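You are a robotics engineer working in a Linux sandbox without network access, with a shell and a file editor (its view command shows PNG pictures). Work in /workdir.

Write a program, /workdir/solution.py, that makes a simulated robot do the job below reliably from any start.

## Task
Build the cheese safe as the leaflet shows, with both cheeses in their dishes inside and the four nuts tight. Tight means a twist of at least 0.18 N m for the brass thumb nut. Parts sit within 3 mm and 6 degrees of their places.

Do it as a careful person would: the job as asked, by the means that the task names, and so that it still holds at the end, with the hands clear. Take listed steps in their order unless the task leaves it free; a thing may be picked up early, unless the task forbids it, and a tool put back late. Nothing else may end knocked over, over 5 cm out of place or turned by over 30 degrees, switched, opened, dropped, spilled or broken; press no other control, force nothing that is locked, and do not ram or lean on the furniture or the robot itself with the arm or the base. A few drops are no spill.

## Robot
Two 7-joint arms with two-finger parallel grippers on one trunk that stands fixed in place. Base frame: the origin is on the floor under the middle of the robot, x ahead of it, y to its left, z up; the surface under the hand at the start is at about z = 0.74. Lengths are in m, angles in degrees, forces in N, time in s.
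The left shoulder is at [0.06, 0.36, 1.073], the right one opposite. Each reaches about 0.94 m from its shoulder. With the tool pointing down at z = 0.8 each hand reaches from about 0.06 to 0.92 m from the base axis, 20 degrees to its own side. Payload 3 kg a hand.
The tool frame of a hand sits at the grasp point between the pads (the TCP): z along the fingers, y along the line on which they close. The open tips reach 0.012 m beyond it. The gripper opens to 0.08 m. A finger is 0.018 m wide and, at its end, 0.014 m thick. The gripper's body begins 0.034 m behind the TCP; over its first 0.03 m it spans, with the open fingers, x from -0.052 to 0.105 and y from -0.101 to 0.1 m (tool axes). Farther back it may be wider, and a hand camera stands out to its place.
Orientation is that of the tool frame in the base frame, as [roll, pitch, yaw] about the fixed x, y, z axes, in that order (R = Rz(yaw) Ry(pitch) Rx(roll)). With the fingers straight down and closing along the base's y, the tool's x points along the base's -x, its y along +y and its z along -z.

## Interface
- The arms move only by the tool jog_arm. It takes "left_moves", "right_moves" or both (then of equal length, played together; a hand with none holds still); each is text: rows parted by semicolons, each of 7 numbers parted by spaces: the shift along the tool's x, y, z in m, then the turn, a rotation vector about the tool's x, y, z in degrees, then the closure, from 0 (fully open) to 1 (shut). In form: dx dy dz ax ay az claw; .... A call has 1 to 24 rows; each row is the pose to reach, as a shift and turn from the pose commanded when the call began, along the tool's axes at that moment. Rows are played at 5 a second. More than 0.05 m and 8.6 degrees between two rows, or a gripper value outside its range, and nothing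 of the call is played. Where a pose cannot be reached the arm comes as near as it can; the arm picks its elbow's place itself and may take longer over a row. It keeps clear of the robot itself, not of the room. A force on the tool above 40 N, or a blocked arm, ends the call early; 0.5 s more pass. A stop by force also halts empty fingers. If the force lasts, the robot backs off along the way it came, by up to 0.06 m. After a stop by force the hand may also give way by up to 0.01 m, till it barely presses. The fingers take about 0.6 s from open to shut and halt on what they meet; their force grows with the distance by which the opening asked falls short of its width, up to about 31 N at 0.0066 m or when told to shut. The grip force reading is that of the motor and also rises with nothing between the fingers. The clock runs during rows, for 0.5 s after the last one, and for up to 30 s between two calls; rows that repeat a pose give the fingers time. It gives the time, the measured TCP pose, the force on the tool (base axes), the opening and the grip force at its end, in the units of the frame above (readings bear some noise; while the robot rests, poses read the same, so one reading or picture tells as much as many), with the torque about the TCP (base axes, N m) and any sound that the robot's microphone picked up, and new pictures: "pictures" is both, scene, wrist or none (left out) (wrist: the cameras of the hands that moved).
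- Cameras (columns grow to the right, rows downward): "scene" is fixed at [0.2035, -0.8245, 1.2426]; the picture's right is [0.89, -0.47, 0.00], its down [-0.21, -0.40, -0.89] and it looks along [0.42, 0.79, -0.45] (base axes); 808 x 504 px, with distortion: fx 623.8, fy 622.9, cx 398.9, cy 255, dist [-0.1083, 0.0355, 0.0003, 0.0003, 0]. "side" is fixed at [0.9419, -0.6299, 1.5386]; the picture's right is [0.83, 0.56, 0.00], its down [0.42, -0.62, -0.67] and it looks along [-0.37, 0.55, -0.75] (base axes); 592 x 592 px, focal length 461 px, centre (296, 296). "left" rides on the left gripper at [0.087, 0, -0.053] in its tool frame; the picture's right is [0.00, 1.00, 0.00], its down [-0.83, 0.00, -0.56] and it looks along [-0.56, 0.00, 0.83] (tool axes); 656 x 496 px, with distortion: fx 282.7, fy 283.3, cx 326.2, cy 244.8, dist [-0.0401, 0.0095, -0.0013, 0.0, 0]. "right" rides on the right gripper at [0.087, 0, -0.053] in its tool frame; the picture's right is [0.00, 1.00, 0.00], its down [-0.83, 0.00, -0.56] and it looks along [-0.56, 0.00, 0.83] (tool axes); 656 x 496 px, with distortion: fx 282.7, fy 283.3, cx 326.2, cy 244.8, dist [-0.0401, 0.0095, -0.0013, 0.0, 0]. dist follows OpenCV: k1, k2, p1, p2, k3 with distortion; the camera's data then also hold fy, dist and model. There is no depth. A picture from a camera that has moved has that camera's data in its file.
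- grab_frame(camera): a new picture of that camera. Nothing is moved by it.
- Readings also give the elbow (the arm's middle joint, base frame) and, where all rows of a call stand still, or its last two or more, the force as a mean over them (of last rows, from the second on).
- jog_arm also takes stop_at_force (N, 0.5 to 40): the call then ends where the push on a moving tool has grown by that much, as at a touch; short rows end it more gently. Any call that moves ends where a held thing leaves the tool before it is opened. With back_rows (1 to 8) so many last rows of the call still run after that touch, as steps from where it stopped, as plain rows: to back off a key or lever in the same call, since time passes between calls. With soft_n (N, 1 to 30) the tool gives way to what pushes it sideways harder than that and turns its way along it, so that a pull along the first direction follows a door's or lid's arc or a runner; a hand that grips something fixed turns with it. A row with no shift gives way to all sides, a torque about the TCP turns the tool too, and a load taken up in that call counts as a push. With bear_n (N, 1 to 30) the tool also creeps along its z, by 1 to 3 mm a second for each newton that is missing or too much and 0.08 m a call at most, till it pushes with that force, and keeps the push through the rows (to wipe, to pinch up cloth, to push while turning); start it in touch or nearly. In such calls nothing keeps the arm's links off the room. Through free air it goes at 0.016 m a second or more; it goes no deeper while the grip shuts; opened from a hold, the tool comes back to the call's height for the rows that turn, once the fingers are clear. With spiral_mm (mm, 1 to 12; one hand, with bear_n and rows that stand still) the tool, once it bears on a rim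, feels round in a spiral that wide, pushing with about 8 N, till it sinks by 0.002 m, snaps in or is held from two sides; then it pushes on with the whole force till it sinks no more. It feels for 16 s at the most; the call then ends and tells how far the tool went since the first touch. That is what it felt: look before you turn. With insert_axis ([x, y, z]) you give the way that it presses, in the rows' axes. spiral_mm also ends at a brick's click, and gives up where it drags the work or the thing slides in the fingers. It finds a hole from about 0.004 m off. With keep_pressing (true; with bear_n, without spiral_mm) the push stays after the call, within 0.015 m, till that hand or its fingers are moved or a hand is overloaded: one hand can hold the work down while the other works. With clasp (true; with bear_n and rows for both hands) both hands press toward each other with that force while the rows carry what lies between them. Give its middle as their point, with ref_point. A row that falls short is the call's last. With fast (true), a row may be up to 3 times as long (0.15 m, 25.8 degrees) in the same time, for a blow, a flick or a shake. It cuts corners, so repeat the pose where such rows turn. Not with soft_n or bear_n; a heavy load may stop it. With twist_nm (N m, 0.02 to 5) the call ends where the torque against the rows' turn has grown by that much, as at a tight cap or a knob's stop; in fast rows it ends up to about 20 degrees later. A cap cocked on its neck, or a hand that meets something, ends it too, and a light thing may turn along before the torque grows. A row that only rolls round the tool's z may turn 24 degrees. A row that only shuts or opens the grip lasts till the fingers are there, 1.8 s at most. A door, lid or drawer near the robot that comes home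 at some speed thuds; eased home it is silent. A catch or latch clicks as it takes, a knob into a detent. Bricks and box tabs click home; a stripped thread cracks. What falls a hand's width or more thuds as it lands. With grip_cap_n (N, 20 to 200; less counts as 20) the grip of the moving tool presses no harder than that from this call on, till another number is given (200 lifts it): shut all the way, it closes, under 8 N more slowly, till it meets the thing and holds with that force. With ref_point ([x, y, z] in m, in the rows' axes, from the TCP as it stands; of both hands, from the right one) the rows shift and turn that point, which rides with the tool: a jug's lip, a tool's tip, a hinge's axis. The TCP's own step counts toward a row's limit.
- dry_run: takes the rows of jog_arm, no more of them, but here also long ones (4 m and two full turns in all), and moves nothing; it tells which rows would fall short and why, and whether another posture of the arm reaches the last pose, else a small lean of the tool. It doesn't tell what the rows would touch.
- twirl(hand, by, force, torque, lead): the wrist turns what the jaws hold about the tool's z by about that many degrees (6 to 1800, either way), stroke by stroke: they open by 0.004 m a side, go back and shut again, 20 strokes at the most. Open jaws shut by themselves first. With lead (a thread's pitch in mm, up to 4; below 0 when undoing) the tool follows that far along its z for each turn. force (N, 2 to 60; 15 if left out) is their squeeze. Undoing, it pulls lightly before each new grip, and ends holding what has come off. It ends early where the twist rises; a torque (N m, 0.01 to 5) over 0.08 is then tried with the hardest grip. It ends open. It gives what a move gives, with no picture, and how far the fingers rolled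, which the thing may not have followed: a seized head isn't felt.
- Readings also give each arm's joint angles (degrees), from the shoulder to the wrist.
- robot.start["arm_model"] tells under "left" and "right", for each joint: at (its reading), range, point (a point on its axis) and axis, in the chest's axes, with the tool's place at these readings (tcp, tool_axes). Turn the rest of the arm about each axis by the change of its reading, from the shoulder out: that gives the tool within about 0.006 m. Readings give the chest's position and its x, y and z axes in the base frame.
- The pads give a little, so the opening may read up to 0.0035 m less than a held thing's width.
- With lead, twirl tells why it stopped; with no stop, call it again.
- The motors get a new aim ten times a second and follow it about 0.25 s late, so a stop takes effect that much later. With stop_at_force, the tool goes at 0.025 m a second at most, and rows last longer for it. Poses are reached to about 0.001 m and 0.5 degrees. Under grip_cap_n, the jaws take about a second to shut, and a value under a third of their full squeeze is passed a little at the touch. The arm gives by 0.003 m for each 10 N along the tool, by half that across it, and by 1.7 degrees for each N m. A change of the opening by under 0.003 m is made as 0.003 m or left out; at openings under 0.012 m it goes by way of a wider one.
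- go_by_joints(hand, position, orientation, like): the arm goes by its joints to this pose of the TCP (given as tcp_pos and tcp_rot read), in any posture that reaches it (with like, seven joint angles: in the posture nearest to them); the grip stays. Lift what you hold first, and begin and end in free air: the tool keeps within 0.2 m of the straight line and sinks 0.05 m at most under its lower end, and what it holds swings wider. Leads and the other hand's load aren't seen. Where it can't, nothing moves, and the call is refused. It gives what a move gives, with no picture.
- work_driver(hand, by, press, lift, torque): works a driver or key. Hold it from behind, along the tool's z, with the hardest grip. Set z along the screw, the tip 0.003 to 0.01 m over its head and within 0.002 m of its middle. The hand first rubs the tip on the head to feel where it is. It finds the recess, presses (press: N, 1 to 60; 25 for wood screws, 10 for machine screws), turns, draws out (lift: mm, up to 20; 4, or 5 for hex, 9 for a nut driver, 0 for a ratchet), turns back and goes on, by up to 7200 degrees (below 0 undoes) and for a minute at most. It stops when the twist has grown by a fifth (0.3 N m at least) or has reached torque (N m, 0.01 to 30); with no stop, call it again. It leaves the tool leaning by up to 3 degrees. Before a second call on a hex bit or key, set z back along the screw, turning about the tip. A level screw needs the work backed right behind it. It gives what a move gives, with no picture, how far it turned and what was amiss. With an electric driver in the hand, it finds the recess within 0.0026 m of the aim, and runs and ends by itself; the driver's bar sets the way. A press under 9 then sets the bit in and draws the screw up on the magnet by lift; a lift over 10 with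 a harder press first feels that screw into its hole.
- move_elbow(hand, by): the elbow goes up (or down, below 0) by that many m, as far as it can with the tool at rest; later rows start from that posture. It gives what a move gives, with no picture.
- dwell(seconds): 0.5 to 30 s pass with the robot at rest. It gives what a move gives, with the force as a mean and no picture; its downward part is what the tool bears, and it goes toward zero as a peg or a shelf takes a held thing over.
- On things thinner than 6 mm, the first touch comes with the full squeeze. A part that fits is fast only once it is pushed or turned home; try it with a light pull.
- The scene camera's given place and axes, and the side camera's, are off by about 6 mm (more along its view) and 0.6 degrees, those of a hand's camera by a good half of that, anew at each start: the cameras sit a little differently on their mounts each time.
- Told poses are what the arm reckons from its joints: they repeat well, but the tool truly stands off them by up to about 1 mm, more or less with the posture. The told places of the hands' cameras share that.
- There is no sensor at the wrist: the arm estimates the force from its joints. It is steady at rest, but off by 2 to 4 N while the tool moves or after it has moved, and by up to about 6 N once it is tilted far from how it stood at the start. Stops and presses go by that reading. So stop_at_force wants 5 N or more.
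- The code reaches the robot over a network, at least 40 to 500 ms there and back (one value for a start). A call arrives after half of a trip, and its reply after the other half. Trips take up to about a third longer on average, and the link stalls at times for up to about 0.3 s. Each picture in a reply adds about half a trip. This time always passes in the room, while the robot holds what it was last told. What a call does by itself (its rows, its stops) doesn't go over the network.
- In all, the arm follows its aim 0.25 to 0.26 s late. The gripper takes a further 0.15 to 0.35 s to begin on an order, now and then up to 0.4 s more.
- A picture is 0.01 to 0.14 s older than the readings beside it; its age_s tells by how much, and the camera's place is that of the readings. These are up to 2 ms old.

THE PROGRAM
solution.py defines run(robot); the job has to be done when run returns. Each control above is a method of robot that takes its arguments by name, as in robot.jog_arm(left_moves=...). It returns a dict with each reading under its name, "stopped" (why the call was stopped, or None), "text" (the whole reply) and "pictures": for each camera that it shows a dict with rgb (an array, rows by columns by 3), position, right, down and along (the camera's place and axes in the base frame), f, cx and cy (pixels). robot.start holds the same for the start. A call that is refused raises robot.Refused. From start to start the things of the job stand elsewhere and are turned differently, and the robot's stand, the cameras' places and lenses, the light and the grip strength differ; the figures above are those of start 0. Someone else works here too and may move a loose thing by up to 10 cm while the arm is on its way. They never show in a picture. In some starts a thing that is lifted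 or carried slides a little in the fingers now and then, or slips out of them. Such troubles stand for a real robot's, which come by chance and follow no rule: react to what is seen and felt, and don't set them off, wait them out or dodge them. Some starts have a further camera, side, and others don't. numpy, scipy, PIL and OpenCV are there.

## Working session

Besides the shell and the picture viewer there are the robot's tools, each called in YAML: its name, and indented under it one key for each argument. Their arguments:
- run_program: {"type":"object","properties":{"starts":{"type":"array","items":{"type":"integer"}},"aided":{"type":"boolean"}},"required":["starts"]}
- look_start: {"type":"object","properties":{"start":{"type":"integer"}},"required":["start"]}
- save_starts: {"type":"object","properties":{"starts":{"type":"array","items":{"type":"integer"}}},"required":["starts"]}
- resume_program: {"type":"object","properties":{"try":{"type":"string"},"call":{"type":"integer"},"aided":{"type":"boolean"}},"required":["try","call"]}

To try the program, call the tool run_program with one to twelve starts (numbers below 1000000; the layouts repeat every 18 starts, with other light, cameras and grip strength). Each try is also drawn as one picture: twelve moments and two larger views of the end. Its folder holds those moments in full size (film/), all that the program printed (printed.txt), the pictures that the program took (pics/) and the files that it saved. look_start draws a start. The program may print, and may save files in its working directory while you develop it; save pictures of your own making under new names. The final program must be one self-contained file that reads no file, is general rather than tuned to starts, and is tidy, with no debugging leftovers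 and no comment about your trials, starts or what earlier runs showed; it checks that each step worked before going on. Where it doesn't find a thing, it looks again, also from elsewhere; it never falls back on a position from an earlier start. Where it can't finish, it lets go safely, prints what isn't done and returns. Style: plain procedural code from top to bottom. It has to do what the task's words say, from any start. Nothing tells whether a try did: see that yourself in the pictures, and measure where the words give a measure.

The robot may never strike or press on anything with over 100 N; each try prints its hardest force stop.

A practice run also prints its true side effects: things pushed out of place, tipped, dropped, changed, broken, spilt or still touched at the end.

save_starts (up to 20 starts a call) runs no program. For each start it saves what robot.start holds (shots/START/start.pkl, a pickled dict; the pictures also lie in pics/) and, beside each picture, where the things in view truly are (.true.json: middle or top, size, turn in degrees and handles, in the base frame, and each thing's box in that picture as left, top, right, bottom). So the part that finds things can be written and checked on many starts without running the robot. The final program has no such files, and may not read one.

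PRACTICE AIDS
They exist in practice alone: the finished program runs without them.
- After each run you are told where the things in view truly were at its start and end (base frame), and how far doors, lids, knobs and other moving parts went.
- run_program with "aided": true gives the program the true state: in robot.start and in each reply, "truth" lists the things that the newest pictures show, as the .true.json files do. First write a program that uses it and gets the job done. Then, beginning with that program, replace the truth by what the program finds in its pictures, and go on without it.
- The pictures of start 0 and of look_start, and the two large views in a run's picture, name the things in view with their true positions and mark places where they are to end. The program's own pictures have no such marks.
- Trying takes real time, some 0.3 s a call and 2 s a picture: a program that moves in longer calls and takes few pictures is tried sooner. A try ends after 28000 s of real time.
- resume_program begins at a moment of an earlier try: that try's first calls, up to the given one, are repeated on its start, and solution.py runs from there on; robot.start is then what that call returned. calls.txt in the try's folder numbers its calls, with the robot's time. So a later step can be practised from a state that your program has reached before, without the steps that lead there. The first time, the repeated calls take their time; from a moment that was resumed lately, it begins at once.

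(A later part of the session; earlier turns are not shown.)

```bash
cd /workdir; cat src/g_plan.py
```

```text
# ---------------------------------------------------------------- choosing how to hold a part

# For each kind: how far under its top the TCP goes, the turn after which the part looks the same, and how far it
# has to go straight up to come free.
GRIP_DEPTH = {"cheese": 0.014, "post": 0.005, "panel": 0.008, "board": 0.008, "roof": -0.017, "nut": 0.001}
SYMMETRY = {"cheese": 15, "post": 360, "panel": 180, "board": 180, "roof": 180, "nut": 15}
LIFT = {"cheese": 0.05, "post": 0.13, "panel": 0.11, "board": 0.11, "roof": 0.05, "nut": 0.05}
FLAT, ROUND = ("panel", "board"), ("cheese", "nut")
TILTS = (0, 12, -12, 21, -21, 28, -28, 35, -35, 42, -42)
# A part that has fallen over is held at a steeper tilt, round one of these points: x, and depth under its top.
STEEP_TILTS = [sign * tilt for sign in (1, -1) for tilt in (45, 55, 65, 78, 90, 102, 115, 125, 135, 145, 155, 165, 180)]
PIVOTS = {"cheese": [(0, 0.019)], "post": [(0, 0.012), (0, 0.05), (0, 0.088)], "nut": [(0, 0.004), (0, 0.012)],
          "panel": [(0.06, 0.014), (-0.06, 0.014)], "board": [(0.06, 0.014), (-0.06, 0.014)], "roof": []}
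# The slots of the rack have this much play.
LEANS = (0, 3, -3, 6, -6, 9, -9)
AWKWARD, HOPELESS = 3, 20


@functools.cache
def grips(kind):
    """The ways to hold a part, each with the tool's pose in the part's frame and the width between the pads."""
    if kind in ROUND:
        widths = {yaw: 2 * HALVES[kind][0] for yaw in range(0, 360, 15)}
    elif kind == "post":
        widths = {yaw: 2 * POST_HALF for yaw in range(0, 360, 90)}
    elif kind == "roof":
        widths = {0: HANDLE_THICK, 180: HANDLE_THICK, 90: 2 * HANDLE_HALF, 270: 2 * HANDLE_HALF}
    else:
        widths = {0: PANEL_THICK, 180: PANEL_THICK}
    holds = [(tool_pose((offset, 0, 0.002 * (tilt != 0) - GRIP_DEPTH[kind]), 0, tilt), tilt, 30 * abs(offset))
             for tilt, offset in itertools.product(TILTS, (0, -0.03, -0.055) if kind in FLAT else (0,))]
    for tilt, (x, depth) in itertools.product(STEEP_TILTS, PIVOTS[kind]):
        back = 0.004 * abs(np.sin(np.radians(2 * tilt))) + (0.003 if kind == "nut" else 0.005)
        pose = tool_pose((x, 0, -depth), 0, tilt) @ pose_of((0, 0, -back))
        palm = hand_balls(0.0)[6:]
        if (box_distance(body(kind, np.eye(4))[0], apply(pose, palm[:, :3])) > palm[:, 3] + 0.003).all():
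            holds.append((pose, tilt, 1.0))
    ways = [{"pose": turned(z=yaw) @ pose, "yaw": yaw, "tilt": tilt, "key": (yaw % SYMMETRY[kind], index),
             "width": widths[yaw], "opening": min(OPEN, widths[yaw] + (0.016 if kind == "post" else 0.025)),
             "cost": cost + 1.0 * (widths[yaw] > 0.06), "shallow": False}
            for yaw in widths for index, (pose, tilt, cost) in enumerate(holds)]
    return ways + pinches() if kind == "panel" else ways


def tip_on(pose, normal):
    """The tool's pose, drawn back along the normal till its shut fingers just touch the plane through its TCP."""
    return shifted(pose, normal * (np.abs(normal @ pose[:3, :3]) @ (FINGER_HALF, 0, FINGER_TIP)))


def pinches():
    """Ways to hold a gauze panel that lies flat: by a side bar of its frame, with one fingertip on the gauze."""
    ways = []
    for yaw, end, tilt in itertools.product((0, 180), (1, -1), (45, -45, 60, -60, 75, -75, 90, -90)):
        face = np.array([0, -np.sign(tilt), 0])
        pose = tool_pose((end * (PANEL_HALF - FRAME_BAR / 2), GAUZE_HALF * face[1], -0.03), 90, tilt)
        ways.append({"pose": turned(z=yaw) @ tip_on(pose, face), "yaw": yaw, "tilt": tilt, "key": ("bar", end, tilt),
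                     "width": FRAME_BAR, "opening": FRAME_BAR + 0.008, "cost": 5.0, "shallow": True})
    return ways


def pose_costs(hand, poses, openings, solids, lift):
    """How awkward each pose is; infinite where the arm can't be there and lift from there, or would touch something."""
    other_arm = box(pose_of(rest_pose(OTHER[hand])[:3, 3]), (-0.4, -0.125, -0.15), (0.08, 0.125, 0.4))
    poses = np.reshape(poses, (-1, 4, 4))
    clear = clearances(hand, poses, openings, solids + [other_arm])
    _, forearm, spare = forearm_at(hand, poses)
    spare = np.minimum(spare, spare_reach(hand, shifted(poses, lift * UP)))
    tilt, axis = tilt_of(poses), poses[:, :3, 2]
    turn = np.abs(wrist_turn(hand, poses)) + 0.3 * np.maximum(0, tilt - 20)
    across = np.maximum(0, -poses[:, 1, 3] * SIDE[hand])
    level = unit(np.cross(UP, forearm))
    bend = (dot(np.cross(forearm, axis), level) - 0.25 * np.abs(dot(axis, level)))[:, 0]
    costs = ((np.clip(1 - clear / 0.025, 0, 1) ** 2).sum(1) + (turn / 120) ** 4 + np.clip(1 - spare / 0.03, 0, 1) ** 2
             + 4 * across + 20 * np.maximum(0, dot(forearm, axis)[:, 0] - 0.92) + 0.5 * (tilt > 10) + tilt / 20)
    possible = (clear.min(1) > 0.002) & (spare > 0.005) & (turn < 150) & (across < 0.25) & (bend > 0.05)
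    return np.where(possible, costs, np.inf)


def grips_at(hand, kind, ways, poses, solids):
    """Which of these grips the hand can use on a part at any of the poses: cost, the pose's index, grip."""
    tools = np.reshape(poses, (-1, 1, 4, 4)) @ np.reshape([grip["pose"] for grip in ways], (-1, 4, 4))
    places, picks = np.nonzero((tilt_of(tools) < 62) & (np.abs(tools[..., 2, 1]) < 0.75))
    costs = pose_costs(hand, tools[places, picks], [ways[pick]["opening"] for pick in picks], solids, LIFT[kind])
    return [(cost + ways[pick]["cost"], place, ways[pick])
            for cost, place, pick in zip(costs, places, picks) if np.isfinite(cost)]


def cheapest(options):
    """The best of these for each distinct way to hold the part."""
    return {option[2]["key"]: option for option in sorted(options, key=lambda option: -option[0])}


def upright_grips(kind):
    return [grip for grip in grips(kind) if grip["tilt"] in TILTS]


def plan_for(part, targets, ways):
    """The best hand and one of these grips to carry the part to one of the targets, or None.

    A grip or a hand that has been tried again and again counts as worse.
    """
    kind, solids, plans = part["kind"], obstacles(part), []
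    leaning = [part["pose"] @ turned(x=lean) for lean in (LEANS if kind in FLAT else (0,))]
    for hand in HANDS:
        tried = [key for who, key in now["tried"] if who == hand]
        picks = cheapest((cost + (LEANS[index] / 3) ** 2, index, grip)
                         for cost, index, grip in grips_at(hand, kind, ways, leaning, solids))
        puts = cheapest(grips_at(hand, kind, [grip for grip in ways if grip["key"] in picks], targets, solids))
        for key, (put_cost, target, alike) in puts.items():
            pick_cost, lean, grip = picks[key]
            cost = pick_cost + put_cost + 3 * max(0, tried.count(key) - 1) + max(0, len(tried) - 2)
            plans.append({"cost": cost, "hand": hand, "grip": grip, "held": inverse(grip["pose"]),
                          "pick": turned(x=LEANS[lean]) @ grip["pose"],
                          "target": targets[target] @ turned(z=alike["yaw"] - grip["yaw"])})
    return min(plans, key=lambda plan: plan["cost"], default=None)


def seats(kind):
    """Where the parts of a kind belong, in the base's frame."""
    quarters = [turned(z=90 * quarter) for quarter in range(4)]
    if kind == "cheese":
        return [pose_of((sign * DISH_RADIUS, 0, DISH_FLOOR + CHEESE_HEIGHT)) for sign in (1, -1)]
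    if kind == "post":
        return [turn @ pose_of((-ROD_OFFSET, -ROD_OFFSET, PLATE_TOP + POST_LENGTH)) for turn in quarters]
    if kind == "roof":
        return [pose_of((0, 0, ROOF_TOP))]
    if kind == "nut":
        return [pose_of(corner + (ROOF_TOP + NUT_HEIGHT + NUT_THREAD) * UP) for corner in CORNERS]
    return [turn @ pose_of((0, ROD_OFFSET, SILL_TOP + PANEL_HEIGHT)) for turn in quarters[::2 if kind == "board" else 1]]


def free_seats(kind):
    taken = [part["pose"] for part in parts(done=True) if HALVES[part["kind"]] == HALVES[kind]]
    return [now["base"] @ seat for seat in seats(kind) if all(gap(now["base"] @ seat, pose) > 0.02 for pose in taken)]


# ---------------------------------------------------------------- choosing places on the table

def footprint(half):
    """Points that cover a square."""
    steps = np.linspace(-half, half, 2 * int(half / 0.02) + 3)
    return np.array([(x, y, 0) for x, y in itertools.product(steps, steps)])


def swept(shift):
    """The boxes that the base fills as it slides by this much."""
    shares = np.linspace(0, 1, int(np.linalg.norm(shift) / 0.02) + 2)
    return [body("safe", shifted(now["base"], share * shift))[0] for share in shares]


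def in_the_way(shift):
    """The parts on the table that the base would brush as it slides by this much."""
    path, brushed = swept(shift), []
    for part in parts("cheese", False) + parts("roof", False) + parts("nut", False):
        points = apply(part["pose"], footprint(HALVES[part["kind"]][0]))
        if floor_distance(path, points).min() < min(0.008, floor_distance(path[:1], points).min() - 0.001):
            brushed.append(part)
    return brushed


def ways_to_take(part):
    """The costs of taking the part once the racks are empty, with the middles and radii of the arm's balls."""
    kind, costs, middles = part["kind"], [], []
    for hand in HANDS:
        options = grips_at(hand, kind, upright_grips(kind), [part["pose"]], now["fixtures"])
        tools = np.reshape([part["pose"] @ grip["pose"] for _, _, grip in options], (-1, 4, 4))
        balls, radii = arm_balls(hand, tools, [grip["opening"] for _, _, grip in options])
        costs, middles = costs + [cost for cost, _, _ in options], middles + [balls]
    return np.array(costs), np.vstack(middles), radii


def trouble_beside(base, ways):
    """The least cost among these ways that the finished safe leaves open."""
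    costs, middles, radii = ways
    clear = (box_distance(body("safe", base)[0], middles) - radii).min(1)
    return costs[clear > 0.008].min(initial=HOPELESS)


def best_shift():
    """How to slide the base so that both hands reach its rods and the parts around it, at the least trouble."""
    plate = apply(now["base"], footprint(PLATE_HALF))
    least = min(0.015, floor_distance(now["fixtures"], plate).min() - 0.001)
    late = [(part, ways_to_take(part)) for part in parts("roof", False) + parts("nut", False)]
    best_cost, best = np.inf, np.zeros(3)
    for shift in 0.02 * np.array(list(itertools.product(range(-15, 6), range(-15, 16), [0]))):
        base = shifted(now["base"], shift)
        rods = apply(base, CORNERS)
        spans = np.array([np.linalg.norm((rods - now["shoulder"][hand])[:, :2], axis=1) for hand in HANDS])
        room = min([0.14] + [box_distance(solid, rods + 0.2 * UP).min() for solid in now["fixtures"]])
        cost = (8 * np.linalg.norm(shift) + 1.5 * shift.any() + 100 * max(0.0, spans.max() - 0.765)
                + 100 * max(0.0, 0.36 - spans.min()) + 200 * (0.14 - room))
        path = plate + np.linspace(0, 1, 16)[:, None, None] * shift
        if cost > best_cost or shift.any() and (floor_distance(now["fixtures"], path).min() < least
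                                                or margin_at(path[-1]).min() < 0.03):
            continue
        brushed = in_the_way(shift)
        cost += sum(10 if part["kind"] == "roof" else 2 for part in brushed)
        cost += sum(0.5 if any(part is other for other in brushed) else 0.5 * trouble_beside(base, ways)
                    for part, ways in late)
        if cost < best_cost:
            best_cost, best = cost, shift
    return best


def spots_for(part, keep_clear=()):
    """Places all over the table, how awkward each would be for the part, and how much room it would have to spare."""
    grid = grid_over(WORKSPACE)[::10, ::10].reshape(-1, 3)
    solids = obstacles(part) + body("safe", now["base"]) + list(keep_clear)
    tall = [(frame, half) for frame, half in solids if frame[2, 3] + np.abs(frame[2, :3]) @ half > TABLE + 0.05]
    spans = np.min([np.linalg.norm((grid - now["shoulder"][hand])[:, :2], axis=1) for hand in HANDS], 0)
    costs = (np.linalg.norm((grid - part["pose"][:3, 3])[:, :2], axis=1) + 5 * np.maximum(0, np.abs(spans - 0.54) - 0.16)
             + 5 * np.maximum(0, 0.13 - floor_distance(tall, grid)) + 5 * np.maximum(0, 0.1 - margin_at(grid)))
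    room = np.minimum(floor_distance(solids, grid) - 0.035 * (part["kind"] not in FLAT), margin_at(grid) - 0.02)
    return grid, costs, room - size_of(part["kind"])


def free_spots(part, keep_clear=()):
    """Some places on the table, near the part, from which it will be easy to take."""
    grid, costs, room = spots_for(part, keep_clear)
    costs[room < 0] = np.inf
    spots = []
    while len(spots) < 5 and np.isfinite(costs.min()):
        spots.append(grid[np.argmin(costs)])
        costs[np.linalg.norm(grid - spots[-1], axis=1) < 0.06] = np.inf
    return spots


def laid(kind, spot, turn):
    """The pose of a part that is turned so and touches the table, with its middle over the spot."""
    x, y, z = np.abs(turn[2, :3] * (*HALVES[kind], HEIGHTS[kind] / 2))
    return pose_of(spot + (z + (np.hypot(x, y) if kind in ROUND else x + y)) * UP) @ turn @ inverse(middle_of(kind))


def raising_costs(part, poses):
    """How awkward it would be to stand the part up from each of these lying poses."""
    kind, solids, costs = part["kind"], obstacles(part), np.full(len(poses), np.inf)
    for hand in HANDS:
        puts = cheapest(grips_at(hand, kind, grips(kind), resting_poses(part, 0), solids))
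        for cost, index, grip in grips_at(hand, kind, [grip for grip in grips(kind) if grip["key"] in puts], poses, solids):
            costs[index] = min(costs[index], cost + puts[grip["key"]][0])
    return costs


def resting_poses(part, slant, keep_clear=()):
    """Poses in which to leave the part on a free spot, its axis at the slant. A round part may tip the last bit."""
    kind = part["kind"]
    places = [(spot, turned(z=yaw_of(part["pose"]) + yaw) @ turned(y=slant))
              for spot in free_spots(part, keep_clear) for yaw in range(0, 360, 30)]
    if slant == 90 and places:
        costs = raising_costs(part, [laid(kind, spot, turn) for spot, turn in places])
        places = [place for place, cost in zip(places, costs) if cost < costs.min() + 1.5]
    shorts = (0, 18) if kind in ROUND and lean_of(part["pose"]) > slant + 45 else (0,)
    rolls = range(0, 360, 90) if kind == "post" and slant == 90 else (0,)
    return [laid(kind, spot, turn @ turned(y=short) @ turned(z=roll))
            for (spot, turn), short, roll in itertools.product(places, shorts, rolls)]


def presses(part):
    """Poses of the tool with its shut fingers on top of the part, and how far each is from the part's middle."""
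    kind, middle = part["kind"], part["pose"] @ middle_of(part["kind"])
    points = apply(middle, np.vstack([np.zeros(3), np.eye(3), -np.eye(3)]) * 0.6 * (*HALVES[kind], HEIGHTS[kind] / 2))
    tops = [point + (1 - first_hit(point + UP, point[None], body(kind, part["pose"]), 0)[0]) * UP for point in points]
    poses = [tip_on(tool_pose(top, yaw, tilt), UP) for top in tops for yaw in range(0, 360, 30) for tilt in TILTS]
    return np.array(poses), np.array([gap(pose, middle) for pose in poses])


def plan_to_drag(part):
    """A hand, its pose on top of the part, and a straight slide that leaves the part with more room. Or None."""
    middle, solids, (poses, offsets) = part["pose"] @ middle_of(part["kind"]), obstacles(part), presses(part)
    rim = apply(middle, wire(part["kind"], 25)[:, :3])
    grid, costs, room = spots_for(part)
    shifts = (grid - middle[:3, 3]) * (1, 1, 0)
    lengths = np.linalg.norm(shifts, axis=1)
    order = np.argsort(costs + 5 * np.maximum(0, -room))
    for shift in shifts[order[(lengths[order] > 0.025) & (lengths[order] < 0.16)]]:
        clear = np.array([box_distance(solid, rim + np.linspace(0, 1, 30)[:, None, None] * shift).min(1) for solid in solids])
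        if (clear < np.minimum(0.002, clear[:, :1] - 0.002)).any() or margin_at(middle[:3, 3] + shift) < 0.05:
            continue
        costs = np.array([sum(pose_costs(hand, shifted(poses, share * shift), 0.0, solids, 0.05)
                              for share in np.linspace(0, 1, 4)) + 300 * offsets for hand in HANDS])
        if np.isfinite(costs.min()):
            hand, index = np.unravel_index(np.argmin(costs), costs.shape)
            return HANDS[hand], poses[index], shift
    return None
```

```bash
cd /workdir; cat src/h_handle.py src/z_run.py
```

```text
# ---------------------------------------------------------------- keeping track of the safe

def safe_outline(eye):
    """The base and the posts on it."""
    posts = [moved(post_outline, inverse(now["base"]) @ part["pose"])(eye) for part in parts("post", True)]
    return np.vstack([base_outline(eye)] + posts)


def move_safe(motion):
    for part in parts(done=True):
        part["pose"] = motion @ part["pose"]
    now["base"] = motion @ now["base"]


def cores(group):
    """The parts' boxes, shrunk so that they don't hide their own outlines."""
    return [(frame, half - 0.0025) for frame, half in bodies(group)]


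def find_safe(view, solids=()):
    """Measures the safe, first where it was last seen and then further around. Returns whether it was found."""
    roofs = parts("roof", True)
    shape, before = (roof_outline, roofs[0]["pose"]) if roofs else (safe_outline, now["base"])
    level = pose_of((*before[:2, 3], TABLE + ROOF_TOP * len(roofs)), yaw_of(before))
    for wide in (False, True):
        guess = scan_wide([view], shape, level, solids) if wide else level
        motion = guess @ inverse(level)
        hiding = [(motion @ frame, half) for frame, half in cores(parts("nut" if roofs else None, True))] + list(solids)
        pose, share = fit([view], shape, scan_near([view], shape, guess, 0.008, 1, hiding),
                          (0.002, 0.002, 0.001, 0, 0, 1), (3, 2, 1.5), hiding)
        if share > 0.5:
            move_safe(pose @ inverse(before))
            if roofs:
                now["base"] = fit([view], tips_outline, now["base"], (0.0007, 0.0007, 0, 0, 0, 0.3), (3, 2, 1.5), hiding)[0]
            return True
    return False


def over_safe(hand, goal, height, aim=(-0.38, 0, 0.92), short=0.0):
    """The tool at this height, turned as at the goal, where its camera's aim falls this short of the safe's middle."""
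    pose = raised(goal, height)
    eye, aim = apply(pose, now["mount"][hand][:3, 3]), pose[:3, :3] @ aim
    seen = eye + aim * (TABLE + DISH_FLOOR + CHEESE_HEIGHT - eye[2]) / aim[2]
    return within_reach(hand, shifted(pose, (now["base"][:3, 3] - seen + short * pose[:3, 0]) * (1, 1, 0)))


def inspect(hand, pose):
    """Measures the safe with the empty hand over it, turned as at the pose. Returns the view, or None."""
    now["opening"][hand] = OPEN
    for height in (0.27, 0.36):
        before = now["base"]
        goal = over_safe(hand, tool_pose(pose[:3, 3], heading(pose)), TABLE + height)
        if gap(tool(hand), before) < 0.15:
            move(hand, within_reach(hand, raised(tool(hand), TABLE + 0.21), 0.003), goal, settle=1)
        else:
            travel(hand, goal)
        view = look(hand)
        if find_safe(view) and (height > 0.3 or gap(now["base"], before) < 0.03):
            return view
    return None


# ---------------------------------------------------------------- taking a part

HOVER, TOUCH, ATTEMPTS = 0.05, 8.0, 12


def lower(hand, goal, contacts=(), way=UP):
    """Goes down the way to the goal till it touches, slowly around the heights over it at which that may happen."""
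    offset = (tool(hand) - goal)[:3, 3]
    path, height = [], offset @ way
    if np.linalg.norm(offset - height * way) > 0.01:
        return False
    while height > 0 or not path:
        slow = any(-0.006 < height - contact < 0.008 for contact in contacts)
        height = max(0.0, height - (0.002 if slow else 0.005))
        path.append(shifted(goal, height * way))
    return play({hand: path}, stop_at_force=TOUCH)


def press_on(hand, goal):
    """Lowers the fingertips onto what they should meet at the goal, and presses lightly. Returns whether they met it."""
    lower(hand, shifted(goal, -0.005 * UP), (0.005, 0.012))
    return -0.004 < (tool(hand) - goal)[2, 3] < 0.008 and move(hand, shifted(tool(hand), -0.0012 * UP), settle=1)


def holding(hand, across):
    return abs(width(hand) - across + 0.001) < 0.003


def still_holding(plan):
    play({plan["hand"]: [tool(plan["hand"])] * 3})
    return holding(plan["hand"], plan["grip"]["width"])


def let_go(hand, opening):
    set_fingers(hand, opening)
    move(hand, within_reach(hand, shifted(tool(hand), 0.03 * unit(UP - tool(hand)[:3, 2])), 0.003), stride=0.015)


def viewpoint(part, plan):
    """Where the hand stops to look before it takes the part. A panel shows best from a little aside."""
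    hand, pick = plan["hand"], part["pose"] @ plan["pick"]
    aside = pick[:3, 1] * np.sign(pick[:3, 1] @ (now["shoulder"][hand] - pick[:3, 3]))
    poses = [shifted(pick, HOVER * UP + 0.025 * aside), shifted(pick, HOVER * UP)]
    roomy = clearances(hand, poses[:1], plan["grip"]["opening"], obstacles()).min() > 0.005
    return within_reach(hand, poses[0] if part["kind"] in FLAT and roomy else poses[1], 0.003)


def grasp(part, plan):
    """From the viewpoint, takes hold of the part and draws it up. Returns whether it came along."""
    kind, hand, grip, goal = part["kind"], plan["hand"], plan["grip"], part["pose"] @ plan["pick"]
    way = unit(UP - goal[2, 1] * goal[:3, 1])
    way = UP if grip["shallow"] else way
    if (move(hand, shifted(goal, 0.025 * way), settle=2, stop_at_force=2 * TOUCH)
            and (press_on(hand, goal) if grip["shallow"] else lower(hand, goal, way=way))):
        set_fingers(hand, 0.0, grip_cap_n=20 if kind == "cheese" else 200)
        if (holding(hand, grip["width"]) and move(hand, shifted(goal, 0.03 * UP), stride=0.01)
                and move(hand, shifted(goal, LIFT[kind] * UP))):
            return True
        if still_holding(plan):
            lower(hand, goal)
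    let_go(hand, grip["opening"])
    part["lost"] = True
    return False


def take(part, plan):
    """Looks at the part from close by and picks it up. Returns False if it isn't as planned, or didn't come along."""
    kind, hand, before = part["kind"], plan["hand"], part["pose"]
    now["opening"][hand] = plan["grip"]["opening"]
    now["tried"].append((hand, plan["grip"]["key"]))
    if not travel(hand, viewpoint(part, plan)):
        return False
    view = look(hand)
    pose, share = standing(kind, [view], before, obstacles(part), 0.003 if kind == "board" else 0.008)
    part["lost"] = share < (0.35 if kind == "board" else 0.45)
    if part["lost"]:
        return False
    part["pose"] = right_way_up(view, grooves_along_xy(view, pose)) if kind == "post" and lean_of(pose) < 30 else pose
    return (part["pose"][:3, :3] * before[:3, :3]).sum(0).min() > 0.9 and grasp(part, plan)


# ---------------------------------------------------------------- putting a part down

# The heights at which the parts first meet the safe as they come down.
ENTRY = {"cheese": DISH_RIM, "post": ROD_TOP, "panel": PLATE_TOP + POST_LENGTH, "board": PLATE_TOP + POST_LENGTH,
         "roof": ROD_TOP, "nut": ROD_TOP}


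def load_of(kind, held):
    """Points around the held part's underside, in the tool's frame."""
    return apply(held, footprint(0.02) / 0.02 * (*HALVES[kind], 0) - HEIGHTS[kind] * UP)


def in_hand(view, kind, held):
    """The pose of the held part in the tool's frame. It may have slid or swung between the pads."""
    frame, outline, turn = view["tool"], moved(OUTLINES[kind], held), 0 if kind in ROUND else 0.5
    swings = [frame @ turned(y=pitch) for pitch in (range(-12, 13) if kind in FLAT else range(-9, 10, 3))]
    slides = np.array(list(itertools.product(np.arange(-8, 9), [0], np.arange(-3, 11)))) @ frame[:3, :3].T / 1000
    near, far = (fit([view], outline, guess, (0.002, 0.0005, 0.002, turn, 2, turn), (6, 3, 2, 1.5))
                 for guess in (frame, scan([view], outline, swings, slides, spread=2)))
    return inverse(frame) @ (far if far[1] > near[1] + 0.15 else near)[0] @ held


def bring_down(hand, goal, contacts, feel):
    """Lowers the held part. With feel, the hand searches around where it meets a rim. Returns whether it got down."""
    aim = goal
    for _ in range(3):
        lower(hand, shifted(aim, -0.001 * UP), contacts)
        if tool(hand)[2, 3] - goal[2, 3] < 0.003:
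            return True
        if not feel or gap(tool(hand), goal) > 0.005 or width(hand) < 0.002:
            break
        play({hand: [tool(hand)] * 2}, bear_n=8, spiral_mm=4, insert_axis=(-tool(hand)[2, :3]).tolist())
        aim = shifted(goal, (tool(hand) - goal)[:3, 3] * (1, 1, 0))
    return False


def set_down(part, plan, target):
    """Carries the held part to the target, or as near as it gets, and lets go. Returns whether it stands there."""
    kind, hand = part["kind"], plan["hand"]
    above = within_reach(hand, shifted(target @ inverse(plan["held"]), LIFT[kind] * UP), 0.003)
    if holding(hand, plan["grip"]["width"]) and (travel(hand, above, load_of(kind, plan["held"])) or still_holding(plan)):
        plan["held"] = in_hand(look(hand), kind, plan["held"])
        goal = target @ inverse(plan["held"])
        move(hand, shifted(goal, (LIFT[kind] - 0.02) * UP), settle=1)
        if still_holding(plan):
            below = shifted(tool(hand), (goal - tool(hand))[2, 3] * UP)
            bring_down(hand, goal if gap(goal, below) < 0.005 else below, (0.002, 0.025), kind in FLAT)
    pose = tool(hand) @ plan["held"]
    part["lost"] = distance(pose, target) > 0.003 or lean_of(target) > 10 or not still_holding(plan)
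    part["pose"] = pose if part["lost"] else target
    let_go(hand, plan["grip"]["opening"])
    return not part["lost"]


def corner_first(seat, held, entry):
    """Tool poses that bring one lower corner of a panel into its groove, then swing the other one in."""
    end = np.sign(held[0, 0])
    corner = pose_of((end * PANEL_HALF, 0, -PANEL_HEIGHT))
    steps = ((-0.003, 0.012, 4), (-0.003, -0.006, 4), (0.002, -0.006, 4), (0.002, -0.008, 0), (0, -0.02, 0))
    return [seat @ corner @ nudge((end * out, 0, entry + height, 0, end * np.radians(pitch), 0))
            @ inverse(corner) @ inverse(held) for out, height, pitch in steps]


def insert(kind, hand, seat, held, feel):
    """Lowers the held part into its seat. Returns whether it got all the way down."""
    goal, entry = seat @ inverse(held), TABLE + ENTRY[kind] + HEIGHTS[kind] - seat[2, 3]
    way = corner_first(seat, held, entry) if kind in FLAT else [shifted(goal, (entry + 0.012) * UP)]
    if not move(hand, raised(way[0], tool(hand)[2, 3]), way[0], settle=1):
        return False
    if way[1:] and not move(hand, *way[1:], stride=0.002, stop_at_force=TOUCH):
        return False
    return bring_down(hand, goal, (entry, 0.004), feel)


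def watch_pose(kind, hand, above, held):
    """Where the hand stops to see the safe and its load. A panel's lower corner shows best against a cheese."""
    if kind in FLAT:
        corner = apply(held, (np.sign(held[0, 0]) * PANEL_HALF, 0, -PANEL_HEIGHT))
        return over_safe(hand, above, 0.0, corner - now["mount"][hand][:3, 3], 0.048)
    return above if kind == "roof" else over_safe(hand, above, TABLE + 0.26 * (kind == "nut"))


def put(part, plan, seat):
    """Brings the held part to a seat, given in the base's frame. Returns whether it went in."""
    kind, hand = part["kind"], plan["hand"]
    rise = max(ROD_TOP, ROOF_TOP + HANDLE_HEIGHT * (kind == "nut")) + HEIGHTS[kind] - seat[2, 3] + 0.025
    for attempt in range(3):
        above = shifted(now["base"] @ seat @ inverse(plan["held"]), rise * UP)
        watch = watch_pose(kind, hand, above, plan["held"])
        if attempt:
            arrived = move(hand, raised(tool(hand), above[2, 3]), stride=0.01) and move(hand, watch, settle=1)
        else:
            arrived = travel(hand, watch, load_of(kind, plan["held"]))
        if arrived:
            view = look(hand)
            plan["held"] = in_hand(view, kind, plan["held"])
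            if ((kind == "roof" or find_safe(view, body(kind, tool(hand) @ plan["held"])))
                    and insert(kind, hand, now["base"] @ seat, plan["held"], attempt > 0 and kind not in ("cheese", *FLAT))
                    and holding(hand, plan["grip"]["width"])):
                return True
        if not still_holding(plan):
            return False
    move(hand, raised(tool(hand), above[2, 3]), stride=0.01)
    return False


def to_seat(part, plan):
    """Picks the part up and puts it into the plan's seat, or else back to where it was."""
    seat = inverse(now["base"]) @ plan["target"]
    if take(part, plan):
        origin = part["pose"] @ plan["pick"] @ plan["held"]
        if put(part, plan, seat):
            let_go(plan["hand"], plan["grip"]["opening"])
            part["pose"] = now["base"] @ seat
        else:
            set_down(part, plan, origin)


def seat_of(kind, pose):
    """The free seat that a part at this pose is in, or None."""
    for seat in free_seats(kind):
        turn = wrap(yaw_of(pose) - yaw_of(seat), SYMMETRY[kind])
        if gap(pose, seat) < 0.003 and distance(pose, seat) < 0.004 and lean_of(pose) < 6 and abs(turn) < 8:
            return seat
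    return None


def sits(part):
    """If the part should be in a seat, looks whether it is. Then it counts as done."""
    kind, hand, seat = part["kind"], nearest_hand(part["pose"]), seat_of(part["kind"], part["pose"])
    if seat is None:
        return False
    part["pose"], part["done"] = seat, True
    view, solids = inspect(hand, tool(hand)), cores(parts(done=True))
    part["done"] = False
    if view is not None:
        doubt = (0.002 * (kind not in FLAT), 0.002, 0.002, 0, 0, 2 * (kind not in ROUND))
        pose, share = fit([view], OUTLINES[kind], part["pose"], doubt, (6, 3, 2, 1.5), solids)
        pose = grooves_along_xy(view, pose) if kind == "post" else pose
        part["done"] = share > 0.3 and seat_of(kind, pose) is not None
        part["pose"] = part["pose"] if part["done"] else pose
    return part["done"]


def plan_to_ease(part, keep_clear=()):
    """A plan that leaves the part where it is easier to take: upright if that can be done, or else lying."""
    kind = part["kind"]
    if kind in FLAT:
        slots = [home for home in empty_homes(part) if gap(home, part["pose"]) > 0.01]
        for _ in range(2):
            if plan := plan_for(part, slots, grips(kind)) or plan_for(part, resting_poses(part, 0), grips(kind)):
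                return plan
            part["pose"] = part["pose"] @ flip_of(kind)
        return None
    slants = [slant for slant in (0, 90, 180) if abs(slant - lean_of(part["pose"]) + 45) < 90]
    plans = (plan_for(part, resting_poses(part, slant, keep_clear), grips(kind)) for slant in slants)
    return next((plan for plan in plans if plan), None)


def drag(part):
    """Presses on a part that the fingers can't get round, and slides it toward more room. Returns False if it can't."""
    plan = plan_to_drag(part)
    if plan:
        hand, goal, shift = plan
        now["opening"][hand] = 0.0
        if travel(hand, within_reach(hand, shifted(goal, HOVER * UP), 0.003)) and press_on(hand, goal):
            move(hand, shifted(tool(hand), shift), stride=0.005, stop_at_force=2 * TOUCH)
        part["pose"], part["lost"] = shifted(part["pose"], (tool(hand) - goal)[:3, 3] * (1, 1, 0)), True
        let_go(hand, 0.0)
    return bool(plan)


def fit_part(part):
    """Takes a part to a free seat, by way of the table if need be. Returns whether it sits there."""
    kind, now["tried"] = part["kind"], []
    for attempt in itertools.count():
        if part["lost"] and not find_again(part):
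            return False
        if sits(part) or attempt == ATTEMPTS:
            return part["done"]
        if kind == "roof":
            inspect(min(HANDS, key=lambda hand: gap(rest_pose(hand), part["pose"])), tool_pose(UP, 0))
        if plan := plan_for(part, free_seats(kind), upright_grips(kind)):
            to_seat(part, plan)
        elif plan := plan_to_ease(part):
            if take(part, plan):
                set_down(part, plan, plan["target"])
        elif not drag(part):
            return False


# ---------------------------------------------------------------- making room

def set_aside(part, keep_clear=()):
    """Moves a part to a free place on the table. Returns whether it got there."""
    now["tried"] = []
    for _ in range(ATTEMPTS):
        plan = plan_to_ease(part, keep_clear)
        if plan and take(part, plan) and set_down(part, plan, plan["target"]):
            return True
        if not plan or part["lost"] and not find_again(part):
            break
    return False


def slide_base(place):
    """Slides the base toward the place by the rims of its dishes, where these meet."""
    pinches = [tool_pose((0, 0, DISH_FLOOR + 0.0135 + 0.002 * (tilt != 0)), yaw, tilt)
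               for yaw in (90, 270) for tilt in TILTS[:5]]
    options = []
    for hand in HANDS:
        poses = [now["base"] @ pinch for pinch in pinches]
        costs = (pose_costs(hand, poses, 0.03, obstacles(), 0.1)
                 + pose_costs(hand, [place @ pinch for pinch in pinches], 0.03, now["fixtures"] + bodies(parts()), 0.1))
        options += [(cost, hand, pinch) for cost, pinch in zip(costs, pinches)]
    cost, hand, pinch = min(options, key=lambda option: option[0])
    if not np.isfinite(cost) or inspect(hand, now["base"] @ pinch) is None:
        return
    goal = now["base"] @ pinch
    now["opening"][hand] = 0.03
    if move(hand, within_reach(hand, raised(goal, TABLE + 0.2)), shifted(goal, 0.025 * UP), settle=1) and lower(hand, goal):
        set_fingers(hand, 0.0, grip_cap_n=200)
        if holding(hand, 0.01):
            move(hand, shifted(goal, (place - now["base"])[:3, 3] * (1, 1, 0)), stride=0.01, stop_at_force=25)
            move_safe(pose_of((tool(hand) - goal)[:3, 3] * (1, 1, 0)))
    let_go(hand, 0.03)
    inspect(hand, tool(hand))


def arrange():
    """Brings the base within easy reach of both hands, and moves parts that are in its way or would be shut in."""
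    place = shifted(now["base"], best_shift())
    for _ in range(4):
        shift = (place - now["base"])[:3, 3]
        if gap(place, now["base"]) > 0.012 and all(set_aside(part, swept(shift)) for part in in_the_way(shift)):
            slide_base(place)
    for part in parts("roof") + parts("nut"):
        if trouble_beside(now["base"], ways_to_take(part)) > AWKWARD:
            set_aside(part)


# ---------------------------------------------------------------- tightening a nut

TWIST = 0.3


def tighten(nut):
    """Screws down a nut that sits on its rod. Returns whether it is down, and so tight that it would hardly turn."""
    corner = CORNERS[np.argmin(np.linalg.norm(apply(now["base"], CORNERS) - nut["pose"][:3, 3], axis=1))]
    top = nut["pose"][:3, 3] - GRIP_DEPTH["nut"] * UP
    poses = {hand: tool_pose(top, bearing(hand, top) - 45 * SIDE[hand]) for hand in HANDS}
    hand = min(HANDS, key=lambda hand: 3 * gap(tool(hand), nut["pose"]) + pose_costs(hand, poses[hand], 0.045, [], 0.05)[0])
    if gap(tool(hand), now["base"]) > 0.15 and inspect(hand, poses[hand]) is None:
        return False
    goal = shifted(poses[hand], (apply(now["base"], corner) - top) * (1, 1, 0))
    now["opening"][hand], tight = 0.045, False
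    if move(hand, shifted(goal, 0.04 * UP), shifted(goal, 0.02 * UP), settle=1) and lower(hand, goal):
        for _ in range(5):
            now["reply"] = now["robot"].twirl(hand=hand, by=1800, lead=1000 * NUT_PITCH, torque=TWIST, force=30)
            tight = "twist" in (now["reply"]["stopped"] or "") and abs(now["reply"]["fingers rolled"]) < 45
            if now["reply"]["stopped"] or tool(hand)[2, 3] < TABLE + ROOF_TOP + 0.0125:
                break
    let_go(hand, 0.045)
    view = inspect(hand, tool(hand))
    if view is None:
        return False
    down = now["base"] @ pose_of(corner + (ROOF_TOP + NUT_HEIGHT) * UP)
    pose, share = fit([view], nut_outline, scan([view], nut_outline, [down], np.arange(-2, 12)[:, None] * 0.001 * UP),
                      (0.0007, 0.0007, 0.002, 0, 0, 0), (3, 2, 1.5))
    nut["pose"] = shifted(down, (pose - down)[2, 3] * UP)
    return tight and share > 0.4 and (pose - down)[2, 3] < 0.002


# ---------------------------------------------------------------- the job

STEPS = {"cheese": "cheeses", "post": "corner posts", "board": "back board", "panel": "gauze panels", "roof": "roof",
         "nut": "thumb nuts"}


def begin(robot):
    start = robot.start
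    now.update(robot=robot, reply=start, opening={hand: OPEN for hand in HANDS}, parts=[], fixtures=[], tried=[])
    now["ends"] = {hand: NEAREST_END for hand in HANDS}
    now["balance"] = {hand: np.ones(3, np.float32) for hand in HANDS}
    now["shoulder"] = {hand: np.add(start["arm_model"][hand]["point"][0], start["chest position"]) for hand in HANDS}
    now["mount"] = {hand: inverse(tool(hand)) @ camera_pose(start["pictures"][hand]) for hand in HANDS}


def build():
    """Follows the leaflet's steps. A part that fails gets a second turn after the others. Returns what is left undone."""
    for kind in STEPS:
        for part in parts(kind) * 2:
            if not part["done"] and fit_part(part) and kind == "nut":
                tighten(part)
        if parts(kind, False):
            return [name for kind, name in STEPS.items() if parts(kind, False)]
    loose = [nut for nut in parts("nut") if not any(tighten(nut) for _ in range(5))]
    return ["tightening %d of the thumb nuts" % len(loose)] if loose else []


def run(robot):
    begin(robot)
    if survey(robot.start):
        arrange()
        undone = build()
    else:
        undone = list(STEPS.values())
    for hand in HANDS:
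        rest(hand)
    print("Not done: " + ", ".join(undone) if undone else "The cheese safe is built.")
```

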